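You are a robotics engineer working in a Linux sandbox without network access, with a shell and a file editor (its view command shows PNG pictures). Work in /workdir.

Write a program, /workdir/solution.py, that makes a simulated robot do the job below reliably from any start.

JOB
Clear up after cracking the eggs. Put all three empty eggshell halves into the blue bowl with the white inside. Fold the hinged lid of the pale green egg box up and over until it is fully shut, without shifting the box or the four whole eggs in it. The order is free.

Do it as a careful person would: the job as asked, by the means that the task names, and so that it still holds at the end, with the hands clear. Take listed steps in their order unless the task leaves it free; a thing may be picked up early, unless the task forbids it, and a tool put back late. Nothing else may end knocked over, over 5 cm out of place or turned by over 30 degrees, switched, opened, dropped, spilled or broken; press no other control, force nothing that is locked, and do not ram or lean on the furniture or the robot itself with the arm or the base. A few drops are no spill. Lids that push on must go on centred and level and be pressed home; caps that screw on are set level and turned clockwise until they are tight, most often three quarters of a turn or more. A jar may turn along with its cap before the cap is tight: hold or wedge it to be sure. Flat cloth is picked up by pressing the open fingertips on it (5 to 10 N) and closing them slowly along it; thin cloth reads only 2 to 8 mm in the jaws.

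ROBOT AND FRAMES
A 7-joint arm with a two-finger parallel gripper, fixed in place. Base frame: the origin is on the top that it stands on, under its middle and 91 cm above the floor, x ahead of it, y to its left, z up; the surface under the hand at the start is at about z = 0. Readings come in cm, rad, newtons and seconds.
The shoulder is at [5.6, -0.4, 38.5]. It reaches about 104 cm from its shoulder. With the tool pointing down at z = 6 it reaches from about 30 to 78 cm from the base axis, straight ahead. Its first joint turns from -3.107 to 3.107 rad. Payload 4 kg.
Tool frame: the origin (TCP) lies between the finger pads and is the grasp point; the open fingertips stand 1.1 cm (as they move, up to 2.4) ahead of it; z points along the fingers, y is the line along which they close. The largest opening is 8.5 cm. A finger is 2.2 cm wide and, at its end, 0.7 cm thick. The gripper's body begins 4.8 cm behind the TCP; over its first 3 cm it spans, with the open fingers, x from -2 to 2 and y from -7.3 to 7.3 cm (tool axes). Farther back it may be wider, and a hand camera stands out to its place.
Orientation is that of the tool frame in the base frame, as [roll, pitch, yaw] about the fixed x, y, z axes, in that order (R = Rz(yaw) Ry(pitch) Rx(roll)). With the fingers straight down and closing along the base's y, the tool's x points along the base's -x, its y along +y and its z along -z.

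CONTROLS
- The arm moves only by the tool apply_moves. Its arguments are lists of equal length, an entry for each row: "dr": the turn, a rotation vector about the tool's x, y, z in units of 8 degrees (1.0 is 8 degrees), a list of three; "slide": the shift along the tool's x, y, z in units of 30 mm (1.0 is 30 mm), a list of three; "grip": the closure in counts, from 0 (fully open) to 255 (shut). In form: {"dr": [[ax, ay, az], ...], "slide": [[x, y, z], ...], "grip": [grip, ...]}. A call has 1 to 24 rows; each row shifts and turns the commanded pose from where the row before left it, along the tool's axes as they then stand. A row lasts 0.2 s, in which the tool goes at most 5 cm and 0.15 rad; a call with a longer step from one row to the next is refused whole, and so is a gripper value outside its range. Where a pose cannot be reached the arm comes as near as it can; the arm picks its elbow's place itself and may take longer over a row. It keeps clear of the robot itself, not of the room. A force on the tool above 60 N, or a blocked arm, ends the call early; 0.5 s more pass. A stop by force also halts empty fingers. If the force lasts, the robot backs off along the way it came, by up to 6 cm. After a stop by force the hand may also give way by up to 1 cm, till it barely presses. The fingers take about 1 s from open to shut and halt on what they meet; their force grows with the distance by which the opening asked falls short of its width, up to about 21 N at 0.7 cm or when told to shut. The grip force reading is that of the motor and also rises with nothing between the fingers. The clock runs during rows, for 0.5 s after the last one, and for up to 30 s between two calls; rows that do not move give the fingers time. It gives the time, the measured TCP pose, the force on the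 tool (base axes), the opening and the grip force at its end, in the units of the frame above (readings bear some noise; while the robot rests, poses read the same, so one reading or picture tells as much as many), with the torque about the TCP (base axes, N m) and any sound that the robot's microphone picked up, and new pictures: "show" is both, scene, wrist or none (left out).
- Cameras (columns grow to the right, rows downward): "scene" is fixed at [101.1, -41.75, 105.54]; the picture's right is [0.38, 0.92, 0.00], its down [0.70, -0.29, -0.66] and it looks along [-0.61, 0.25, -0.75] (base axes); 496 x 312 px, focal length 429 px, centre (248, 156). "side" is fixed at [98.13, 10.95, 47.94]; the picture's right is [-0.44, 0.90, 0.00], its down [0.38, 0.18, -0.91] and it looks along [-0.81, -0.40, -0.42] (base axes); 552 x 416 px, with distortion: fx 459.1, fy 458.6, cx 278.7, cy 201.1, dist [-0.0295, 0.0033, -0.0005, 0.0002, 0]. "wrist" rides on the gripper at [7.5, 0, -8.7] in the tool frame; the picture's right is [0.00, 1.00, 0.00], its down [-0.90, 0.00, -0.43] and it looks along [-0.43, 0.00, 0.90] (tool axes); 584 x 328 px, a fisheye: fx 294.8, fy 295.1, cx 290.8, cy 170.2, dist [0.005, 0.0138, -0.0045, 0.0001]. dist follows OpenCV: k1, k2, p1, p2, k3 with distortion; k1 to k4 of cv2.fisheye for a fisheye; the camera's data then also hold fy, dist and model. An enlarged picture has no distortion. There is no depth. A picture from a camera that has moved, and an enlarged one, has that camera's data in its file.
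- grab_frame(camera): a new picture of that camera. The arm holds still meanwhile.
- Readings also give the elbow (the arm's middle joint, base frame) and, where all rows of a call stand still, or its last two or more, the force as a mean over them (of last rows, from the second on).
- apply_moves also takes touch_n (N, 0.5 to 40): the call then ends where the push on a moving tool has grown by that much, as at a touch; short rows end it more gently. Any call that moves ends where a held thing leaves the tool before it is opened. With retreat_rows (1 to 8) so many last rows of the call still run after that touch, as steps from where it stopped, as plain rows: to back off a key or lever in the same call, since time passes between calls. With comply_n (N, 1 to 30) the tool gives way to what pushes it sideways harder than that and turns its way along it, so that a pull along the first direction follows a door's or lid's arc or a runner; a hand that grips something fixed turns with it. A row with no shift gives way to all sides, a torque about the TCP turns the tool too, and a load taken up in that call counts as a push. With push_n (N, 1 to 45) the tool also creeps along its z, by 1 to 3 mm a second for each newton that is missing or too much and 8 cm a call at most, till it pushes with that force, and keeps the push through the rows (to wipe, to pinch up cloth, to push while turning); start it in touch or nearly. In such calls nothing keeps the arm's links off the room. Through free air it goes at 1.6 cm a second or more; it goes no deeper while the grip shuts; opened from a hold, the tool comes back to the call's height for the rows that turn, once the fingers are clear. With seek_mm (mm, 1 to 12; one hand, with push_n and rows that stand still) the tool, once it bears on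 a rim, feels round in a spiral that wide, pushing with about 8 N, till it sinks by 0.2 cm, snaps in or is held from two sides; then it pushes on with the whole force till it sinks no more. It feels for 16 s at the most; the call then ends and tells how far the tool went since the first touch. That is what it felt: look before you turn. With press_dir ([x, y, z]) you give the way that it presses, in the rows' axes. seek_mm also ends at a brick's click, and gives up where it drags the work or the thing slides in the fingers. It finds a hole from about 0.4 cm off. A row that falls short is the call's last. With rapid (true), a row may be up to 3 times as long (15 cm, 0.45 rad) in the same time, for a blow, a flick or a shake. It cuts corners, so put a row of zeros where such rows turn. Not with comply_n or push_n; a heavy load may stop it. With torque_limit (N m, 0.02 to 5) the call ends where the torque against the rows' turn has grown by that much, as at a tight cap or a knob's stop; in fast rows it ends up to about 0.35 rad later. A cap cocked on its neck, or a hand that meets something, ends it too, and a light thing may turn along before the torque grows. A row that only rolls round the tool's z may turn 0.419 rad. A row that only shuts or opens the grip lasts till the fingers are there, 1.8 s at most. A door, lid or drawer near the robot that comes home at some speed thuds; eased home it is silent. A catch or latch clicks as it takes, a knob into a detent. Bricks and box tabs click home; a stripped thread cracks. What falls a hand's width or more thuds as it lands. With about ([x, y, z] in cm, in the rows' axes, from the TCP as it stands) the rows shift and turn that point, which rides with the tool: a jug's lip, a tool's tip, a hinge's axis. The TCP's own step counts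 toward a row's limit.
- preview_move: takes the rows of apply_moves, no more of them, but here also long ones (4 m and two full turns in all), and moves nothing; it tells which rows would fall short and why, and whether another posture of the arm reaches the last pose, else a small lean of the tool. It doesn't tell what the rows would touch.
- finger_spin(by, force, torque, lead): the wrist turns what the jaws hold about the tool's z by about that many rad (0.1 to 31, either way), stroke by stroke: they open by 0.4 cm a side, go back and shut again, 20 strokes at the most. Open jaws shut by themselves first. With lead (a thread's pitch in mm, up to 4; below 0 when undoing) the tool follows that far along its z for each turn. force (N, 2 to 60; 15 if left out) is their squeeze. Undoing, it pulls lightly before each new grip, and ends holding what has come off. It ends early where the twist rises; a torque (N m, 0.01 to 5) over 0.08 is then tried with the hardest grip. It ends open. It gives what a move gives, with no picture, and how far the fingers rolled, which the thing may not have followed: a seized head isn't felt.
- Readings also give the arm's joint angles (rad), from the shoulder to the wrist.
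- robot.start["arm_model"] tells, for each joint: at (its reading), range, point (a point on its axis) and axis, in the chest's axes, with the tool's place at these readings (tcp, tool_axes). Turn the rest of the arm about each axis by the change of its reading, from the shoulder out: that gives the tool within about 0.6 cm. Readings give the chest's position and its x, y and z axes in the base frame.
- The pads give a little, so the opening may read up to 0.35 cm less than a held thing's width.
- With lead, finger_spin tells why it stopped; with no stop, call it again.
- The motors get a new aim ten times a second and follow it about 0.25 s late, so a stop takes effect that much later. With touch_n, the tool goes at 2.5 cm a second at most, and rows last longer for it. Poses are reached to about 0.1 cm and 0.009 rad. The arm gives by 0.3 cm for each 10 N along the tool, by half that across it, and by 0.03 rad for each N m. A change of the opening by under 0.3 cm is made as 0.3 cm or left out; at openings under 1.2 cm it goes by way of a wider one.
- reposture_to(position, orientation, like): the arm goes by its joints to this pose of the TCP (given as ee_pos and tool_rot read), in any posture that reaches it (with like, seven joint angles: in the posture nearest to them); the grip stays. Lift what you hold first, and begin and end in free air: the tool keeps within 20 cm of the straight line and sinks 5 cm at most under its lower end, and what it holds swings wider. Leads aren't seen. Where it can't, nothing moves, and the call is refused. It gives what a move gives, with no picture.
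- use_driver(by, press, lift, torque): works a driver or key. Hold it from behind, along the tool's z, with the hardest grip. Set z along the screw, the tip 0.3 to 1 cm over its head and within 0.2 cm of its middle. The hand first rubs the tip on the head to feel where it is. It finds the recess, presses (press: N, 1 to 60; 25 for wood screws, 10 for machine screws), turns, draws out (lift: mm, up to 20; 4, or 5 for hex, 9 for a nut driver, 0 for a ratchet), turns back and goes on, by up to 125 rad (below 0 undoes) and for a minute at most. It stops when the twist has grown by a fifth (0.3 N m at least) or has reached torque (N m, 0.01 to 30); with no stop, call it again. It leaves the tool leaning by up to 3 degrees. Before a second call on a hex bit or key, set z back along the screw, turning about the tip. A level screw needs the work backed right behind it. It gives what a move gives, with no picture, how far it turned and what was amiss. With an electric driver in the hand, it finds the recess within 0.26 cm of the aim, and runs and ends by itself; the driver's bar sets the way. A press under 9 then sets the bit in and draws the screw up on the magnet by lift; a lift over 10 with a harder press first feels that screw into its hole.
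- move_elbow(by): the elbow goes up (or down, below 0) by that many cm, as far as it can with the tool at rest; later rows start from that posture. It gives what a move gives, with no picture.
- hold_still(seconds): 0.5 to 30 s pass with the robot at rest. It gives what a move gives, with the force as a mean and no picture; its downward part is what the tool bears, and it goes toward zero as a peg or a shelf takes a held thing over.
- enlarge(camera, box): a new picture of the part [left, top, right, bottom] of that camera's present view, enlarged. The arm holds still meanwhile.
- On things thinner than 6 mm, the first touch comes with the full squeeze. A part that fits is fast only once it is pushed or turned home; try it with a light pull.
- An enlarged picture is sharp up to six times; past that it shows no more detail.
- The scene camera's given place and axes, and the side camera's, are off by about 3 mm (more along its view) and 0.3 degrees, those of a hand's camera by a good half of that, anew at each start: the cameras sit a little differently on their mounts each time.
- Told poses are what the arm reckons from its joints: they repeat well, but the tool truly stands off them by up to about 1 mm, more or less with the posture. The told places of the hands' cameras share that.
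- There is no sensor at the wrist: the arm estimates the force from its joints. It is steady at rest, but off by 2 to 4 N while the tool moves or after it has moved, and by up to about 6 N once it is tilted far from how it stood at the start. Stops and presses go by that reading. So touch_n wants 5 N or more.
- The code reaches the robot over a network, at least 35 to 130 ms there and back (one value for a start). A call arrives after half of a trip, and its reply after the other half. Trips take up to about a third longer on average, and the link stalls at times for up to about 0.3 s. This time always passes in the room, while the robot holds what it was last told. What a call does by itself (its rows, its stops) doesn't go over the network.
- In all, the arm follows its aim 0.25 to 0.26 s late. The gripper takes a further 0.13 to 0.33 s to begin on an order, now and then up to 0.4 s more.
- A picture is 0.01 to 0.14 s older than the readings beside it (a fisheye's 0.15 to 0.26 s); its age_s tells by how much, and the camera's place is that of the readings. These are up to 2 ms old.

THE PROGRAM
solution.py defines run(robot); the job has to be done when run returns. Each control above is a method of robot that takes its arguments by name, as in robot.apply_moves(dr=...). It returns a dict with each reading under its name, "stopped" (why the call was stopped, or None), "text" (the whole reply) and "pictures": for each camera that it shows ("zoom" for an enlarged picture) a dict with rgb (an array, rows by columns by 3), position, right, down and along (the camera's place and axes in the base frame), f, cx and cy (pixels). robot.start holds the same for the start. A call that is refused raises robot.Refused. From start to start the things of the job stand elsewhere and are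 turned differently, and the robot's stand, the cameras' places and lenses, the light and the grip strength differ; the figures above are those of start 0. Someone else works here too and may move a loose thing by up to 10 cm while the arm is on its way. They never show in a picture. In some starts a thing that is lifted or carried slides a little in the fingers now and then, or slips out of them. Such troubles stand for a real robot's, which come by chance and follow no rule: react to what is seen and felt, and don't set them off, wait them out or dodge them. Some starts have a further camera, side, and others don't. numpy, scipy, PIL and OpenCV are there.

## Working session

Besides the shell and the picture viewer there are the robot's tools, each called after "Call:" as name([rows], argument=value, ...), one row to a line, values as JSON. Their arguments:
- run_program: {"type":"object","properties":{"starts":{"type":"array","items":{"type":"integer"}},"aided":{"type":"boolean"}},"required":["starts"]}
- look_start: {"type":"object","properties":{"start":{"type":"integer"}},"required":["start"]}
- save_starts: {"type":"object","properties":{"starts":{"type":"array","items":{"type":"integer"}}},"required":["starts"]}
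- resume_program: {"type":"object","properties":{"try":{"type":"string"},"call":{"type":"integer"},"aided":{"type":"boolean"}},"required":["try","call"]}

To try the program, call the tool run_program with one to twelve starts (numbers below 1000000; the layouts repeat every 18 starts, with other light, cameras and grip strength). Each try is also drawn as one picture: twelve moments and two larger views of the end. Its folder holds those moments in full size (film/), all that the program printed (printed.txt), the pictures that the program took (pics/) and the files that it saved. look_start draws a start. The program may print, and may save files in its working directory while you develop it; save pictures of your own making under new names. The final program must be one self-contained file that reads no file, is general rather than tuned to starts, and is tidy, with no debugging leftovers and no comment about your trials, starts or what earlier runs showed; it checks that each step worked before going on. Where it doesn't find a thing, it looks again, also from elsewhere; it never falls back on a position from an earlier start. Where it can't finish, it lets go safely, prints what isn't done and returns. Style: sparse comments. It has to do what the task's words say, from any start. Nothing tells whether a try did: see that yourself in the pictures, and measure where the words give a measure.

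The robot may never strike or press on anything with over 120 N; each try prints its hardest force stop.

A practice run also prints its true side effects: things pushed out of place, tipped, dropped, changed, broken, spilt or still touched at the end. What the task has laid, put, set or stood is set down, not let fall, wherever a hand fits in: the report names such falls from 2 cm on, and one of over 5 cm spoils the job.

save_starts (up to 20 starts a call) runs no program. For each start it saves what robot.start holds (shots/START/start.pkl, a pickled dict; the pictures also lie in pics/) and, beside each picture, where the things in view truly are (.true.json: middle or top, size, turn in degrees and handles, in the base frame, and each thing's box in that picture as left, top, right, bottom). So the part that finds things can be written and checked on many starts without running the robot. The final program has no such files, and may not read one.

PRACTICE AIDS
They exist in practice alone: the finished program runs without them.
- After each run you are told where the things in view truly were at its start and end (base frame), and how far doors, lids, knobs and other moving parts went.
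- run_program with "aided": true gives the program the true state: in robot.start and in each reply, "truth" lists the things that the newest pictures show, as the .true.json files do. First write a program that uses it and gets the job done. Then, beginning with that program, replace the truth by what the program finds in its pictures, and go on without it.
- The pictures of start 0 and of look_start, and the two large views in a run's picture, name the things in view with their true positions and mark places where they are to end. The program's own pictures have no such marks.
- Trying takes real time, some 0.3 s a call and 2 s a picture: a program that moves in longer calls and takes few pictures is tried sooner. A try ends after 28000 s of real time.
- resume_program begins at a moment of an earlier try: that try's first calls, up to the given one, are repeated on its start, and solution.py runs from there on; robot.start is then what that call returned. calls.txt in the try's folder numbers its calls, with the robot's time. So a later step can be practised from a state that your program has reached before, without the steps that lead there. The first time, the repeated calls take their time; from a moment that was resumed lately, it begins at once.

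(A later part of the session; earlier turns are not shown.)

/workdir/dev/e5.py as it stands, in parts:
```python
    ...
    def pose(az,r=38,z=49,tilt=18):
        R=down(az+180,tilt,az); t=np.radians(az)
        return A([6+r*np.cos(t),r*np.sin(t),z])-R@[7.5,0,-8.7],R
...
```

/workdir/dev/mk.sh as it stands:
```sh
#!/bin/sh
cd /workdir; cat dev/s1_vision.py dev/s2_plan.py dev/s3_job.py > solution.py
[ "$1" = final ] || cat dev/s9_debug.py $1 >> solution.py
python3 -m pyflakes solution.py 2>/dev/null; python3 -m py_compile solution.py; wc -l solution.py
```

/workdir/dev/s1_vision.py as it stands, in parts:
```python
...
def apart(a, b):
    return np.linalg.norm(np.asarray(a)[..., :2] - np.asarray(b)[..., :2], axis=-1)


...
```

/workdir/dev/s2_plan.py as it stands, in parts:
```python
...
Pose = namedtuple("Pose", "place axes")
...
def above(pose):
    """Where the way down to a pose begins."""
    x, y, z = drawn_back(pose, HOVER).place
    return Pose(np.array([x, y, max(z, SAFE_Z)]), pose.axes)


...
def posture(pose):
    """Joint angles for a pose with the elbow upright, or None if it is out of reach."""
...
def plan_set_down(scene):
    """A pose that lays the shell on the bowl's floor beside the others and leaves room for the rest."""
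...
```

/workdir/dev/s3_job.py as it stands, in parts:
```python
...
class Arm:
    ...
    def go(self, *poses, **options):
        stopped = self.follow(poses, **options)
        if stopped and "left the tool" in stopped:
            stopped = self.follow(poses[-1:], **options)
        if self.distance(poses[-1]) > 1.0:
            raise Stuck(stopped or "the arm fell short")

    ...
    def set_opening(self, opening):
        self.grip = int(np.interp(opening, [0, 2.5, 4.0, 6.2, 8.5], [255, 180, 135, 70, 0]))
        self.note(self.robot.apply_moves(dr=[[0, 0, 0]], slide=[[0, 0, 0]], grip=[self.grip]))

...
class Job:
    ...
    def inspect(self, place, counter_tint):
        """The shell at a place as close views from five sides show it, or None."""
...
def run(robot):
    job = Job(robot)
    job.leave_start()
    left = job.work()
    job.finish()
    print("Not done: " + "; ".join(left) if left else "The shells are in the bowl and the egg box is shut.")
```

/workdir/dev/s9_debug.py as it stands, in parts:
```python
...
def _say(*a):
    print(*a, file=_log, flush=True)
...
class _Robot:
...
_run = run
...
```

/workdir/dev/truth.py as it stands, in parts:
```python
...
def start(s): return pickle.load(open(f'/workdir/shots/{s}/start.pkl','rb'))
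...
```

Call:
run_program(starts=[36,37,40,41,42,43,46,53], aided=true)

```text
start 36: the program ran to its end; ended at 426 s after 386 calls; force stops 0; side effects: none; picture: runs/022_start36/film.png
truly, at the start (base frame, cm): egg shell middle [53.5, -3.0, 3.7], turned 89.0 degrees; egg bowl middle [21.1, -23.4, 3.4], turned 89.0 degrees; egg shell middle [17.5, -12.2, 1.3], turned 98.0 degrees; egg shell middle [34.7, -11.6, 1.4], turned -18.0 degrees; egg box lid middle [39.8, -24.0, 4.1], turned to 150.0 degrees (shut 0.0, open 150.0); egg middle [53.5, -24.0, 3.2], turned -155.0 degrees; egg middle [48.5, -24.0, 3.1], turned -95.0 degrees; egg middle [53.4, -29.1, 3.1], turned 85.0 degrees; egg middle [48.5, -29.1, 3.2], turned 144.0 degrees; egg box middle [51.0, -24.0, 1.7], turned 90.0 degrees; dial middle [52.0, -42.0, 4.8], turned to 0.0 degrees (shut 0.0, open 355.0); waffle iron plug middle [76.5, -14.7, 6.2], turned 180.0 degrees; kitchen timer middle [52.0, -42.0, 1.7], turned -150.0 degrees; cutting board middle [51.5, 3.8, 1.1], turned 178.0 degrees; measuring jug middle [34.0, -45.0, 7.3], turned 20.0 degrees; cane syrup bottle flip lid middle [20.4, -42.0, 17.1], turned to -0.0 degrees (shut 0.0, open 150.0)
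truly, at the end (base frame, cm): egg shell middle [19.1, -22.4, 2.3], turned 65.0 degrees; egg bowl middle [21.1, -23.4, 3.4], turned 89.0 degrees; egg shell middle [22.7, -22.2, 2.2], turned 18.0 degrees; egg shell middle [21.1, -25.9, 2.2], turned 98.0 degrees; egg box lid middle [51.0, -24.0, 5.9], turned to -0.0 degrees (shut 0.0, open 150.0); waffle iron lid middle [55.0, 21.5, 19.5], turned to 122.0 degrees (shut 0.0, open 122.0); dishcloth middle [49.8, 10.1, 2.8], its own corners [[57.8, 17.1, 2.5], [42.8, 17.8, 2.5], [42.4, 17.2, 3.1], [57.5, 16.9, 3.1]], 53% lying open; paper towel middle [32.9, 23.3, 0.0], its own corners [[38.5, 38.2, 0.0], [23.7, 36.2, 0.0], [27.3, 8.5, 0.0], [42.2, 10.5, 0.0]], 100% lying open; cutting board middle [51.5, 3.8, 1.1], turned 178.0 degrees; batter ladle middle [20.3, 23.5, 3.0], turned -90.0 degrees
truly, parts that move: egg box lid turns from 0 (shut) to 150 (open) degrees: 150 at the start, -0 to 150 on the way, -0 at the end; dial turns from 0 (shut) to 355 (open) degrees: 0 at the start, 0 to 0 on the way, 0 at the end; cane syrup bottle flip lid turns from 0 (shut) to 150 (open) degrees: -0 at the start, -0 to -0 on the way, -0 at the end; waffle iron lid turns from 0 (shut) to 122 (open) degrees: 122 at the start, 122 to 122 on the way, 122 at the end
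The shells are in the bowl and the egg box is shut.

start 37: the program ran to its end; ended at 405 s after 384 calls; force stops 0; side effects: none; picture: runs/022_start37/film.png
truly, at the start (base frame, cm): egg shell middle [46.3, -9.3, 3.7], turned 160.0 degrees; egg bowl middle [22.0, -32.0, 3.4], turned 180.0 degrees; egg shell middle [20.9, -16.3, 1.3], turned -81.0 degrees; egg shell middle [23.0, -8.4, 1.4], turned -8.0 degrees; egg box lid middle [39.8, -29.0, 4.1], turned to 150.0 degrees (shut 0.0, open 150.0); cane syrup bottle flip lid middle [20.4, -47.0, 17.1], turned to -0.0 degrees (shut 0.0, open 150.0); cane syrup bottle middle [20.5, -47.0, 8.3], turned -100.0 degrees; kitchen roll middle [24.0, -64.0, 11.5], turned 180.0 degrees; measuring jug middle [34.0, -50.0, 7.3], turned 20.0 degrees
truly, at the end (base frame, cm): egg shell middle [23.4, -30.2, 2.3], turned 32.0 degrees; egg bowl middle [22.0, -32.0, 3.4], turned 180.0 degrees; egg shell middle [19.6, -32.0, 2.1], turned -53.0 degrees; egg shell middle [23.0, -34.3, 2.2], turned -46.0 degrees; egg box lid middle [51.0, -29.0, 5.9], turned to -0.0 degrees (shut 0.0, open 150.0); waffle iron lid middle [55.0, 16.5, 19.5], turned to 122.0 degrees (shut 0.0, open 122.0); dishcloth middle [49.8, 5.1, 2.8], its own corners [[57.8, 12.1, 2.5], [42.8, 12.8, 2.5], [42.4, 12.2, 3.1], [57.5, 11.9, 3.1]], 53% lying open; paper towel middle [32.9, 18.3, 0.0], its own corners [[38.5, 33.2, 0.0], [23.7, 31.2, 0.0], [27.3, 3.5, 0.0], [42.2, 5.5, 0.0]], 100% lying open; batter ladle middle [20.3, 18.5, 3.0], turned -90.0 degrees; cutting board middle [51.5, -1.2, 1.1], turned 178.0 degrees
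truly, parts that move: egg box lid turns from 0 (shut) to 150 (open) degrees: 150 at the start, -0 to 150 on the way, -0 at the end; cane syrup bottle flip lid turns from 0 (shut) to 150 (open) degrees: -0 at the start, -0 to -0 on the way, -0 at the end; waffle iron lid turns from 0 (shut) to 122 (open) degrees: 122 at the start, 122 to 122 on the way, 122 at the end; dial turns from 0 (shut) to 355 (open) degrees: 0 at the start, 0 to 0 on the way, 0 at the end
The shells are in the bowl and the egg box is shut.

start 40: the simulator could not run this start; take another

start 41: the program ran to its end; ended at 450 s after 384 calls; force stops 0; side effects: none; picture: runs/022_start41/film.png
truly, at the start (base frame, cm): egg shell middle [48.4, -1.8, 3.7], turned 148.0 degrees; egg bowl middle [19.4, -23.7, 3.4], turned -161.0 degrees; egg shell middle [22.8, -9.9, 1.3], turned 59.0 degrees; egg shell middle [16.8, -2.5, 1.4], turned -150.0 degrees; egg box lid middle [39.8, -24.0, 4.1], turned to 150.0 degrees (shut 0.0, open 150.0); cane syrup bottle flip lid middle [20.4, -42.0, 17.1], turned to -0.0 degrees (shut 0.0, open 150.0); egg middle [48.5, -29.1, 3.2], turned 144.0 degrees; dial middle [52.0, -42.0, 4.8], turned to 0.0 degrees (shut 0.0, open 355.0); egg middle [48.5, -24.0, 3.1], turned -95.0 degrees; measuring jug middle [34.0, -45.0, 7.3], turned 20.0 degrees; egg middle [53.4, -29.1, 3.1], turned 85.0 degrees; egg middle [53.5, -24.0, 3.2], turned -155.0 degrees; egg box middle [51.0, -24.0, 1.7], turned 90.0 degrees; kitchen timer middle [52.0, -42.0, 1.7], turned -150.0 degrees; cane syrup bottle middle [20.5, -42.0, 8.3], turned -100.0 degrees; lid middle [49.0, -60.0, 9.5], turned -170.0 degrees
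truly, at the end (base frame, cm): egg shell middle [18.9, -21.4, 2.3], turned 72.0 degrees; egg bowl middle [19.4, -23.7, 3.4], turned -161.0 degrees; egg shell middle [17.6, -25.2, 2.2], turned 161.0 degrees; egg shell middle [21.0, -24.4, 2.3], turned 24.0 degrees; egg box lid middle [51.0, -24.1, 5.9], turned to -0.0 degrees (shut 0.0, open 150.0); waffle iron lid middle [55.0, 21.5, 19.5], turned to 122.0 degrees (shut 0.0, open 122.0); dishcloth middle [49.8, 10.1, 2.8], its own corners [[57.8, 17.1, 2.5], [42.8, 17.8, 2.5], [42.5, 17.2, 3.1], [57.5, 16.9, 3.1]], 53% lying open; paper towel middle [32.9, 23.3, 0.0], its own corners [[38.5, 38.2, 0.0], [23.7, 36.2, 0.0], [27.3, 8.5, 0.0], [42.2, 10.5, 0.0]], 100% lying open; cutting board middle [51.5, 3.8, 1.1], turned 178.0 degrees; batter ladle middle [20.3, 23.5, 3.0], turned -90.0 degrees
truly, parts that move: egg box lid turns from 0 (shut) to 150 (open) degrees: 150 at the start, -0 to 150 on the way, -0 at the end; cane syrup bottle flip lid turns from 0 (shut) to 150 (open) degrees: -0 at the start, -0 to -0 on the way, -0 at the end; dial turns from 0 (shut) to 355 (open) degrees: 0 at the start, 0 to 0 on the way, 0 at the end; waffle iron lid turns from 0 (shut) to 122 (open) degrees: 122 at the start, 122 to 122 on the way, 122 at the end
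The shells are in the bowl and the egg box is shut.

start 42: the program ran to its end; ended at 423 s after 384 calls; force stops 0; side effects: none; picture: runs/022_start42/film.png
truly, at the start (base frame, cm): egg shell middle [42.2, -7.0, 3.7], turned -100.0 degrees; egg bowl middle [11.4, -25.0, 3.4], turned -164.0 degrees; egg shell middle [16.8, -3.9, 1.3], turned -161.0 degrees; egg shell middle [17.6, 5.2, 1.4], turned -60.0 degrees; egg box lid middle [34.8, -24.0, 4.1], turned to 150.0 degrees (shut 0.0, open 150.0); egg middle [48.5, -24.0, 3.2], turned -155.0 degrees; egg middle [48.4, -29.1, 3.1], turned 85.0 degrees; egg middle [43.5, -24.0, 3.1], turned -95.0 degrees; egg middle [43.5, -29.1, 3.2], turned 144.0 degrees; egg box middle [46.0, -24.0, 1.7], turned 90.0 degrees; dial middle [47.0, -42.0, 4.8], turned to 0.0 degrees (shut 0.0, open 355.0); waffle iron plug middle [71.5, -14.7, 6.2], turned 180.0 degrees; kitchen timer middle [47.0, -42.0, 1.7], turned -150.0 degrees; measuring jug middle [29.0, -45.0, 7.3], turned 20.0 degrees; cane syrup bottle flip lid middle [15.4, -42.0, 17.1], turned to -0.0 degrees (shut 0.0, open 150.0)
truly, at the end (base frame, cm): egg shell middle [11.0, -22.5, 2.3], turned -149.0 degrees; egg bowl middle [11.4, -25.0, 3.4], turned -164.0 degrees; egg shell middle [9.7, -26.4, 2.1], turned -101.0 degrees; egg shell middle [13.6, -25.9, 2.3], turned 75.0 degrees; egg box lid middle [46.0, -24.0, 5.9], turned to -0.0 degrees (shut 0.0, open 150.0); waffle iron lid middle [50.0, 21.5, 19.5], turned to 122.0 degrees (shut 0.0, open 122.0); dishcloth middle [44.8, 10.1, 2.8], its own corners [[52.8, 17.1, 2.5], [37.8, 17.8, 2.5], [37.4, 17.2, 3.1], [52.5, 16.9, 3.1]], 53% lying open; cutting board middle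 [46.5, 3.8, 1.1], turned 178.0 degrees; paper towel middle [27.9, 23.3, 0.0], its own corners [[33.5, 38.2, 0.0], [18.7, 36.2, 0.0], [22.3, 8.5, 0.0], [37.2, 10.5, 0.0]], 100% lying open; batter ladle middle [15.3, 23.5, 3.0], turned -90.0 degrees
truly, parts that move: egg box lid turns from 0 (shut) to 150 (open) degrees: 150 at the start, -0 to 150 on the way, -0 at the end; dial turns from 0 (shut) to 355 (open) degrees: 0 at the start, 0 to 0 on the way, 0 at the end; cane syrup bottle flip lid turns from 0 (shut) to 150 (open) degrees: -0 at the start, -0 to -0 on the way, -0 at the end; waffle iron lid turns from 0 (shut) to 122 (open) degrees: 122 at the start, 122 to 122 on the way, 122 at the end
The shells are in the bowl and the egg box is shut.

start 43: the program ran to its end; ended at 421 s after 384 calls; force stops 0; side effects: none; picture: runs/022_start43/film.png
truly, at the start (base frame, cm): egg shell middle [34.1, -44.9, 3.7], turned 49.0 degrees; egg bowl middle [0.0, -33.4, 3.4], turned -42.0 degrees; egg shell middle [5.3, -22.7, 1.3], turned -41.0 degrees; egg shell middle [18.1, -25.9, 1.4], turned 70.0 degrees; egg box lid middle [11.2, -45.2, 4.1], turned to 150.0 degrees (shut 0.0, open 150.0); cane syrup bottle flip lid middle [-15.2, -44.2, 17.1], turned to -0.0 degrees (shut 0.0, open 150.0); measuring jug middle [-7.8, -55.9, 7.3], turned -25.0 degrees; cane syrup bottle middle [-15.2, -44.2, 8.3], turned -145.0 degrees; egg middle [13.7, -54.8, 3.2], turned 99.0 degrees; egg middle [17.3, -51.3, 3.1], turned -140.0 degrees; kitchen roll middle [-24.7, -58.7, 11.5], turned 135.0 degrees; dial middle [7.1, -66.5, 4.8], turned to 0.0 degrees (shut 0.0, open 355.0); egg middle [17.3, -58.3, 3.1], turned 40.0 degrees;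 egg box middle [19.1, -53.0, 1.7], turned 45.0 degrees; egg middle [20.9, -54.8, 3.2], turned 160.0 degrees; kitchen timer middle [7.1, -66.5, 1.7], turned 165.0 degrees
truly, at the end (base frame, cm): egg shell middle [1.5, -31.8, 2.3], turned 24.0 degrees; egg bowl middle [0.0, -33.4, 3.4], turned -42.0 degrees; egg shell middle [-2.6, -33.2, 2.1], turned 72.0 degrees; egg shell middle [0.6, -35.7, 2.2], turned -115.0 degrees; egg box lid middle [19.1, -53.1, 5.9], turned to -0.0 degrees (shut 0.0, open 150.0); batter bowl middle [51.8, 14.4, 4.5], turned 135.0 degrees; batter ladle middle [31.0, 2.3, 3.0], turned -135.0 degrees; paper towel middle [39.8, -6.8, 0.0], its own corners [[54.2, -0.2, 0.0], [42.3, 8.9, 0.0], [25.3, -13.3, 0.0], [37.2, -22.4, 0.0]], 100% lying open; waffle iron lid middle [54.1, -23.7, 19.5], turned to 122.0 degrees (shut 0.0, open 122.0)
truly, parts that move: egg box lid turns from 0 (shut) to 150 (open) degrees: 150 at the start, -0 to 150 on the way, -0 at the end; cane syrup bottle flip lid turns from 0 (shut) to 150 (open) degrees: -0 at the start, -0 to -0 on the way, -0 at the end; dial turns from 0 (shut) to 355 (open) degrees: 0 at the start, 0 to 0 on the way, 0 at the end; waffle iron lid turns from 0 (shut) to 122 (open) degrees: 122 at the start, 122 to 122 on the way, 122 at the end
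The shells are in the bowl and the egg box is shut.

start 46: the program ran to its end; ended at 426 s after 384 calls; force stops 0; side effects: none; picture: runs/022_start46/film.png
truly, at the start (base frame, cm): egg shell middle [44.4, -5.4, 3.7], turned -100.0 degrees; egg bowl middle [22.0, -32.0, 3.4], turned 180.0 degrees; egg shell middle [16.0, 0.8, 1.3], turned -136.0 degrees; egg shell middle [24.2, -17.7, 1.4], turned 132.0 degrees; egg box lid middle [39.8, -29.0, 4.1], turned to 150.0 degrees (shut 0.0, open 150.0); cane syrup bottle flip lid middle [20.4, -47.0, 17.1], turned to -0.0 degrees (shut 0.0, open 150.0); cane syrup bottle middle [20.5, -47.0, 8.3], turned -100.0 degrees; kitchen roll middle [24.0, -64.0, 11.5], turned 180.0 degrees; measuring jug middle [34.0, -50.0, 7.3], turned 20.0 degrees; egg middle [48.5, -34.1, 3.2], turned 144.0 degrees; lid middle [49.0, -65.0, 9.5], turned -170.0 degrees; dial middle [52.0, -47.0, 4.8], turned to 0.0 degrees (shut 0.0, open 355.0); egg middle [48.5, -29.0, 3.1], turned -95.0 degrees
truly, at the end (base frame, cm): egg shell middle [23.0, -29.9, 2.4], turned 111.0 degrees; egg bowl middle [22.0, -32.0, 3.4], turned 180.0 degrees; egg shell middle [20.0, -32.6, 2.2], turned -108.0 degrees; egg shell middle [23.5, -33.6, 2.3], turned 53.0 degrees; egg box lid middle [51.0, -29.0, 5.9], turned to -0.0 degrees (shut 0.0, open 150.0); waffle iron lid middle [55.0, 16.5, 19.5], turned to 122.0 degrees (shut 0.0, open 122.0); dishcloth middle [49.8, 5.1, 2.8], its own corners [[57.8, 12.1, 2.5], [42.8, 12.8, 2.5], [42.4, 12.2, 3.1], [57.5, 11.9, 3.1]], 53% lying open; paper towel middle [32.9, 18.3, 0.0], its own corners [[38.5, 33.2, 0.0], [23.7, 31.2, 0.0], [27.3, 3.5, 0.0], [42.2, 5.5, 0.0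]], 100% lying open; batter ladle middle [20.3, 18.5, 3.0], turned -90.0 degrees; cutting board middle [51.5, -1.2, 1.1], turned 178.0 degrees
truly, parts that move: egg box lid turns from 0 (shut) to 150 (open) degrees: 150 at the start, -0 to 150 on the way, -0 at the end; cane syrup bottle flip lid turns from 0 (shut) to 150 (open) degrees: -0 at the start, -0 to -0 on the way, -0 at the end; dial turns from 0 (shut) to 355 (open) degrees: 0 at the start, 0 to 0 on the way, 0 at the end; waffle iron lid turns from 0 (shut) to 122 (open) degrees: 122 at the start, 122 to 122 on the way, 122 at the end
The shells are in the bowl and the egg box is shut.

start 53: the program ran to its end; ended at 412 s after 386 calls; force stops 0; side effects: none; picture: runs/022_start53/film.png
truly, at the start (base frame, cm): egg shell middle [46.1, -2.2, 3.7], turned -125.0 degrees; egg bowl middle [16.6, -23.1, 3.4], turned -24.0 degrees; egg shell middle [36.5, -13.3, 1.3], turned 64.0 degrees; egg shell middle [32.7, -0.9, 1.4], turned 19.0 degrees; egg box lid middle [39.8, -24.0, 4.1], turned to 150.0 degrees (shut 0.0, open 150.0); egg middle [48.5, -24.0, 3.1], turned -95.0 degrees; egg middle [53.5, -24.0, 3.2], turned -155.0 degrees; egg middle [48.5, -29.1, 3.2], turned 144.0 degrees; egg middle [53.4, -29.1, 3.1], turned 85.0 degrees; egg box middle [51.0, -24.0, 1.7], turned 90.0 degrees; dial middle [52.0, -42.0, 4.8], turned to 0.0 degrees (shut 0.0, open 355.0); waffle iron plug middle [76.5, -14.7, 6.2], turned 180.0 degrees; kitchen timer middle [52.0, -42.0, 1.7], turned -150.0 degrees; cutting board middle [51.5, 3.8, 1.1], turned 178.0 degrees; measuring jug middle [34.0, -45.0, 7.3], turned 20.0 degrees; dishcloth middle [49.8, 10.1, 2.8], its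 own corners [[57.8, 17.1, 2.5], [42.8, 17.8, 2.5], [42.4, 17.2, 3.1], [57.5, 16.9, 3.1]], 53% lying open
truly, at the end (base frame, cm): egg shell middle [15.6, -21.2, 2.4], turned 126.0 degrees; egg bowl middle [16.6, -23.1, 3.4], turned -24.0 degrees; egg shell middle [18.9, -23.4, 2.2], turned -53.0 degrees; egg shell middle [15.2, -25.0, 2.2], turned 85.0 degrees; egg box lid middle [51.0, -24.0, 5.9], turned to -0.0 degrees (shut 0.0, open 150.0); waffle iron lid middle [55.0, 21.5, 19.5], turned to 122.0 degrees (shut 0.0, open 122.0); dishcloth middle [49.8, 10.1, 2.8], its own corners [[57.8, 17.1, 2.5], [42.8, 17.8, 2.5], [42.4, 17.2, 3.1], [57.5, 16.9, 3.1]], 53% lying open; paper towel middle [32.9, 23.3, 0.0], its own corners [[38.5, 38.2, 0.0], [23.7, 36.2, 0.0], [27.3, 8.5, 0.0], [42.2, 10.5, 0.0]], 100% lying open; cutting board middle [51.5, 3.8, 1.1], turned 178.0 degrees; batter ladle middle [20.3, 23.5, 3.0], turned -90.0 degrees
truly, parts that move: egg box lid turns from 0 (shut) to 150 (open) degrees: 150 at the start, -0 to 150 on the way, -0 at the end; dial turns from 0 (shut) to 355 (open) degrees: 0 at the start, 0 to 0 on the way, 0 at the end; cane syrup bottle flip lid turns from 0 (shut) to 150 (open) degrees: -0 at the start, -0 to -0 on the way, -0 at the end; waffle iron lid turns from 0 (shut) to 122 (open) degrees: 122 at the start, 122 to 122 on the way, 122 at the end
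The shells are in the bowl and the egg box is shut.
```

```bash
cd /workdir
for d in runs/022_*; do echo "== $d"; grep -E "^  = (mount|lid_gap|SCENE|inspect)" $d/log.txt | cut -c1-230 | awk '!s[$0]++' | sed 's/  */ /g' | grep -v "^ = SCENE" | tr '\n' ';' | sed 's/ = //g' | cut -c1-700; echo; done; grep -E "^  = (find_shells|SCENE)" runs/022_start43/log.txt | sed 's/  */ /g' | cut -c1-330
```

```text
== runs/022_start36
mount_error [0.3 0.13];inspect Sh[53.69 -3.39 5.34]0.00;inspect Sh[ 17.49 -12.61 2.49]2.68;inspect Sh[ 34.74 -11.98 2.76]2.78;mount_error [-0. -0.];lid_gap [-0.30 0.98];lid_gap [0.50 0.97];lid_gap [0.50 0.96];

== runs/022_start37
mount_error [ 0.18 -0.18];inspect Sh[46.64 -9.46 5.19]0.00;inspect Sh[23.01 -8.5 2.75]2.84;inspect Sh[ 20.99 -16.34 2.55]2.58;mount_error [-0. -0.];lid_gap [-2.40 0.63];lid_gap [1.70 0.65];lid_gap [-1.80 0.67];lid_gap [-2.70 0.66];

== runs/022_start41
mount_error [-0.38 -0.05];inspect Sh[48.74 -1.47 5.21]0.00;inspect Sh[16.99 -2.27 2.71]2.87;inspect Sh[22.96 -9.73 2.44]2.67;mount_error [-0. -0.];lid_gap [-0.80 0.97];lid_gap [-0.50 0.99];lid_gap [0.30 0.99];lid_gap [-0.30 0.98];

== runs/022_start42
mount_error [-0.23 -0.3 ];inspect Sh[42.32 -6.69 5.11]0.00;inspect Sh[17.62 5.44 2.86]2.78;inspect Sh[17.03 -3.72 2.61]2.64;mount_error [-0. 0.07];lid_gap [0.80 0.98];mount_error [-0. -0.];lid_gap [0.20 0.97];lid_gap [0.50 0.97];lid_gap [0.50 0.98];

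== runs/022_start43
mount_error [ 0.13 -0.18];inspect Sh[ 34.23 -45.39 5.15]0.00;inspect Sh[ 5.36 -22.95 2.46]2.62;inspect Sh[ 18.14 -26.23 2.71]2.87;mount_error [0.04 0.04];lid_gap [-3.20 0.92];mount_error [-0. -0.];lid_gap [-4.20 0.87];lid_gap [-5.30 0.90];lid_gap [-4.50 0.90];

== runs/022_start46
mount_error [ 0.07 -0.18];inspect Sh[44.48 -5.35 5.19]0.00;inspect Sh[ 24.24 -17.66 2.86]2.87;inspect Sh[16.11 0.86 2.65]2.59;mount_error [-0. 0.04];lid_gap [-0.30 0.57];mount_error [ 0.04 -0.05];lid_gap [-2.40 0.58];mount_error [-0. -0.];lid_gap [1.20 0.58];lid_gap [-2.10 0.60];

== runs/022_start53
mount_error [0.12 0.12];inspect Sh[46.04 -2.22 5.3 ]0.00;inspect Sh[32.54 -0.97 2.9 ]2.76;inspect Sh[ 36.46 -13.39 2.61]2.56;mount_error [-0. -0.05];mount_error [-0. 0.09];lid_gap [-0.50 0.99];mount_error [-0. -0.];lid_gap [0.00 0.99];

 = find_shells [R[ 17.36 -51.5 4. ]0.86 R[ 34.19 -45.38 5.15]0.83 R[ 20.96 -55.1 3.84]0.79 R[ 5.36 -22.94 2.65]0.79 R[ 18.12 -26.2 2.75]0.79 R[ 13.7 -55.04 4.13]0.78 R[ 17.28 -58.58 4. ]0.75 R[53.83 -9.5 2.26]0.55 R[25.24 -3.6 3.86]0.38 R[57.36 -8.5 2.4 ]0.38 R[33.59 0.36 -0.15]0.36]
 = find_shells [R[ 34.23 -45.39 5.15]0.86]
 = find_shells [R[ 5.36 -22.95 2.46]0.80]
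 = find_shells [R[ 18.14 -26.23 2.71]0.83]
 = SCENE S box B[ 15.37 -49.64 -45. 150. ] bowl [ 0. -33.67 6.7 ] loose [[ 34.23 -45.39 5.15] [ 5.36 -22.95 2.46] [ 18.14 -26.23 2.71]] binned []
 = find_shells [R[ 34.14 -45.34 5.21]0.84 R[ 18.06 -26.2 2.9 ]0.81 R[ 5.3 -22.9 2.65]0.79 R[53.84 -9.62 2.24]0.56 R[25.28 -3.79 3.69]0.39 R[33.58 0.33 -0.08]0.38 R[57.53 -8.47 2.05]0.37 R[ 55.47 -33.37 1.54]0.35]
 = SCENE S box B[ 15.37 -49.51 -44.47 0. ] bowl [ -0.06 -33.62 6.7 ] loose [[ 34.23 -45.39 5.15] [ 5.36 -22.95 2.46] [ 18.14 -26.23 2.71]] binned []
 = find_shells [R[ 34.04 -45.09 5.15]0.90]
 = find_shells [R[ 1.37 -32.09 3.76]0.83 R[ 18.06 -26.19 2.76]0.81 R[ 5.32 -22.87 2.55]0.78 R[53.88 -9.56 2.15]0.55 R[33.55 0.33 -0.08]0.39 R[25.39 -3.33 4.46]0.38 R[57.77 -4.46 3.08]0.35 R[60.78 -7.73 4.9 ]0.35 R[ 55.42 -33.43 1.57]0.35]
 = SCENE S box B[ 15.34 -49.54 -44.07 0. ] bowl [ -0.06 -33.66 6.7 ] loose [[ 5.36 -22.95 2.46] [ 18.14 -26.23 2.71]] binned [[ 1.37 -32.09 3.76]]
 = find_shells [R[ 5.27 -22.79 2.46]0.78]
 = find_shells [R[ 1.4 -32.09 3.69]0.84 R[ 18.08 -26.2 2.84]0.81 R[ -2.51 -33.94 3.44]0.77 R[53.68 -9.56 2.44]0.54 R[25.26 -3.81 3.61]0.41 R[58.4 -3.03 2.19]0.40 R[57.52 -8.47 2.15]0.38 R[33.56 0.33 -0.11]0.35 R[ 60.05 -21.05 1.71]0.35]
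 = SCENE S box B[ 15.42 -49.51 -44.6 0. ] bowl [ -0.06 -33.61 6.7 ] loose [[ 18.14 -26.23 2.71]] binned [[ 1.4 -32.09 3.69] [ -2.51 -33.94 3.44]]
 = find_shells [R[ 18.04 -26.13 2.71]0.84]
 = find_shells [R[ 1.41 -32.06 3.76]0.86 R[ 0.53 -35.96 3.65]0.79 R[ -2.66 -33.53 3.64]0.76 R[53.81 -9.54 2.24]0.54 R[57.44 -8.48 2.15]0.39 R[33.55 0.33 -0.11]0.36 R[ 52.22 -15.25 0.74]0.36 R[ 59.96 -21.02 1.76]0.35 R[25.25 -3.57 4.01]0.35]
 = SCENE S box B[ 15.37 -49.51 -44.27 0. ] bowl [ -0.09 -33.65 6.7 ] loose [] binned [[ 1.41 -32.06 3.76] [ 0.53 -35.96 3.65] [ -2.66 -33.53 3.64]]
```

View /workdir/runs/022_start43/film.png

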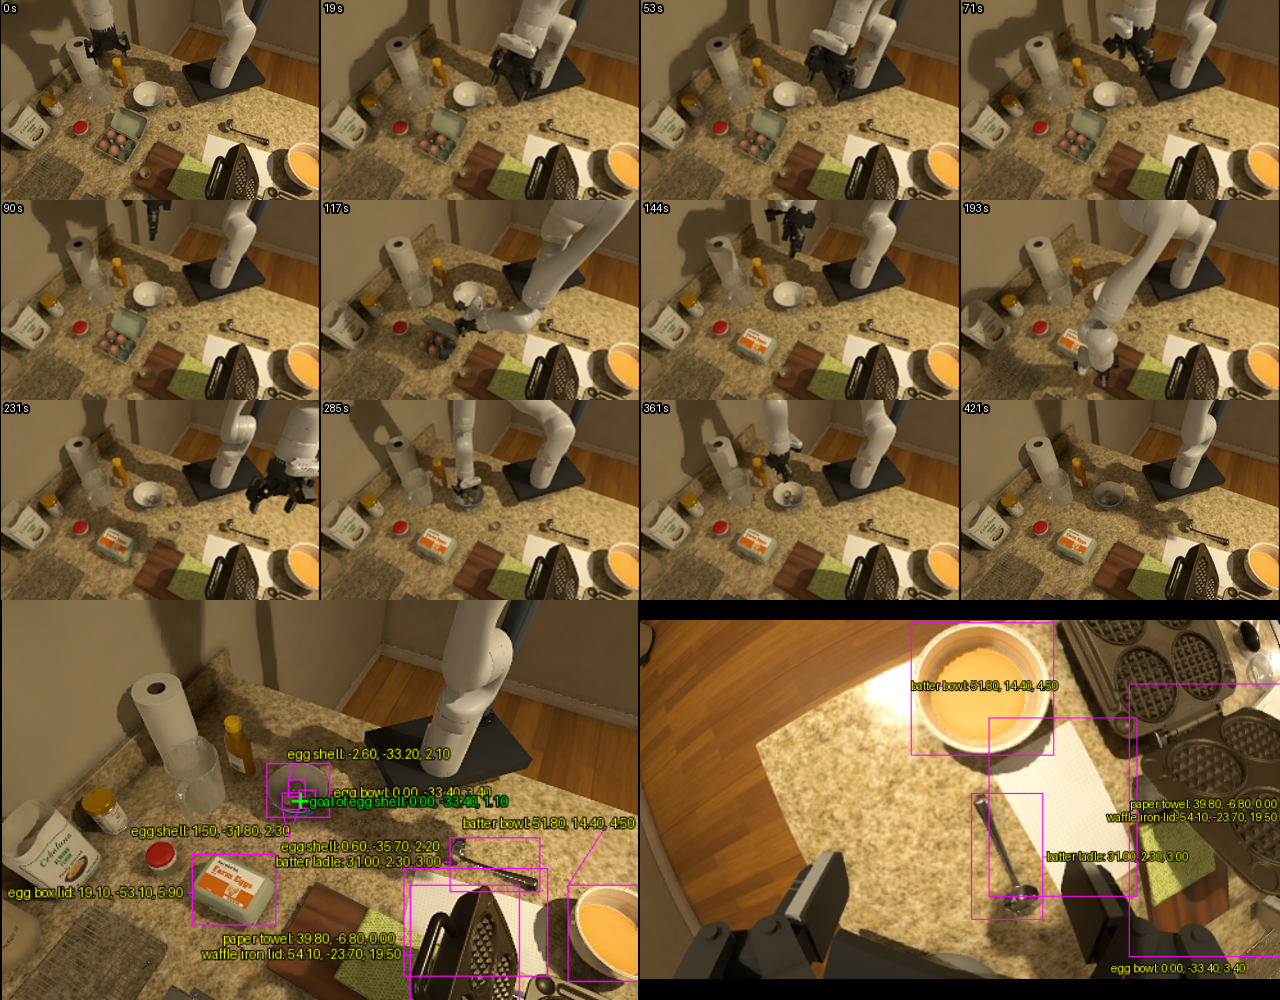

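```bash
cd /workdir && cat > dev/e8.py <<'EOF'


def run(robot):
    rng = np.random.default_rng(int(abs(robot.start["ee_pos"][0]) * 100))
    drops, count = set(rng.choice(4, 2, replace=False).tolist()), [0]
    plain = Job.set_down
    def set_down(self, scene):
        arm = self.arm
        count[0] += 1
        if count[0] - 1 in drops:
            f = rng.uniform(0.0, 0.7)
            goal = above(plan_set_down(scene))
            mid = Pose((1 - f) * arm.pose.place + f * goal.place, arm.pose.axes)
            if apart(mid.place, scene.bowl) > 9 and posture(mid):
                arm.go(mid)
            arm.set_opening(5.5)
            _say("DROP", arm.pose.place)
            arm.set_opening(3.4)
        plain(self, scene)
    Job.set_down = set_down
    loose = Job.loose_shells
    def loose_shells(self, places, n, t):
        out = loose(self, places, n, t)
        if not self.laid and not count[0] and self.box.lid > 100:
            for p in places[3:5]:
                _say("FALSE", p); self.inspect(p, t)
        return out
    Job.loose_shells = loose_shells
    _run(_Robot(robot))
EOF
dev/mk.sh dev/e8.py; for d in runs/022_*; do echo $d $(grep -c "~ egg shell" $d/log.txt) $(grep "~ egg shell" $d/log.txt | head -4 | tr -s ' ' | tr '\n' ' '); done
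```

```text
946 solution.py
runs/022_start36 24 ~ egg shell [53.5 -3. 3.7] 0 ~ egg shell [ 17.5 -12.2 1.3] 0 ~ egg shell [ 34.7 -11.6 1.4] 0 ~ egg shell [54.4 -3.2 19. ] 3
runs/022_start37 21 ~ egg shell [46.3 -9.3 3.7] 0 ~ egg shell [ 20.9 -16.3 1.3] 0 ~ egg shell [23. -8.4 1.4] 0 ~ egg shell [46.3 -9.5 19.1] 2
runs/022_start41 24 ~ egg shell [48.4 -1.8 3.7] 0 ~ egg shell [22.8 -9.9 1.3] 0 ~ egg shell [16.8 -2.5 1.4] 0 ~ egg shell [48.4 -1.5 3.8] 4
runs/022_start42 19 ~ egg shell [42.2 -7. 3.7] 0 ~ egg shell [16.8 -3.9 1.3] 0 ~ egg shell [17.6 5.2 1.4] 0 ~ egg shell [42.2 -6.8 19.2] 1
runs/022_start43 22 ~ egg shell [ 34.1 -44.9 3.7] 0 ~ egg shell [ 5.3 -22.7 1.3] 0 ~ egg shell [ 18.1 -25.9 1.4] 0 ~ egg shell [ 34.1 -44.9 19.2] 0
runs/022_start46 19 ~ egg shell [44.4 -5.4 3.7] 0 ~ egg shell [16. 0.8 1.3] 0 ~ egg shell [ 24.2 -17.7 1.4] 0 ~ egg shell [44.5 -5.4 19.2] 0
runs/022_start53 23 ~ egg shell [46.1 -2.2 3.7] 0 ~ egg shell [ 36.5 -13.3 1.3] 0 ~ egg shell [32.7 -0.9 1.4] 0 ~ egg shell [46. -2.1 18.9] 0
```

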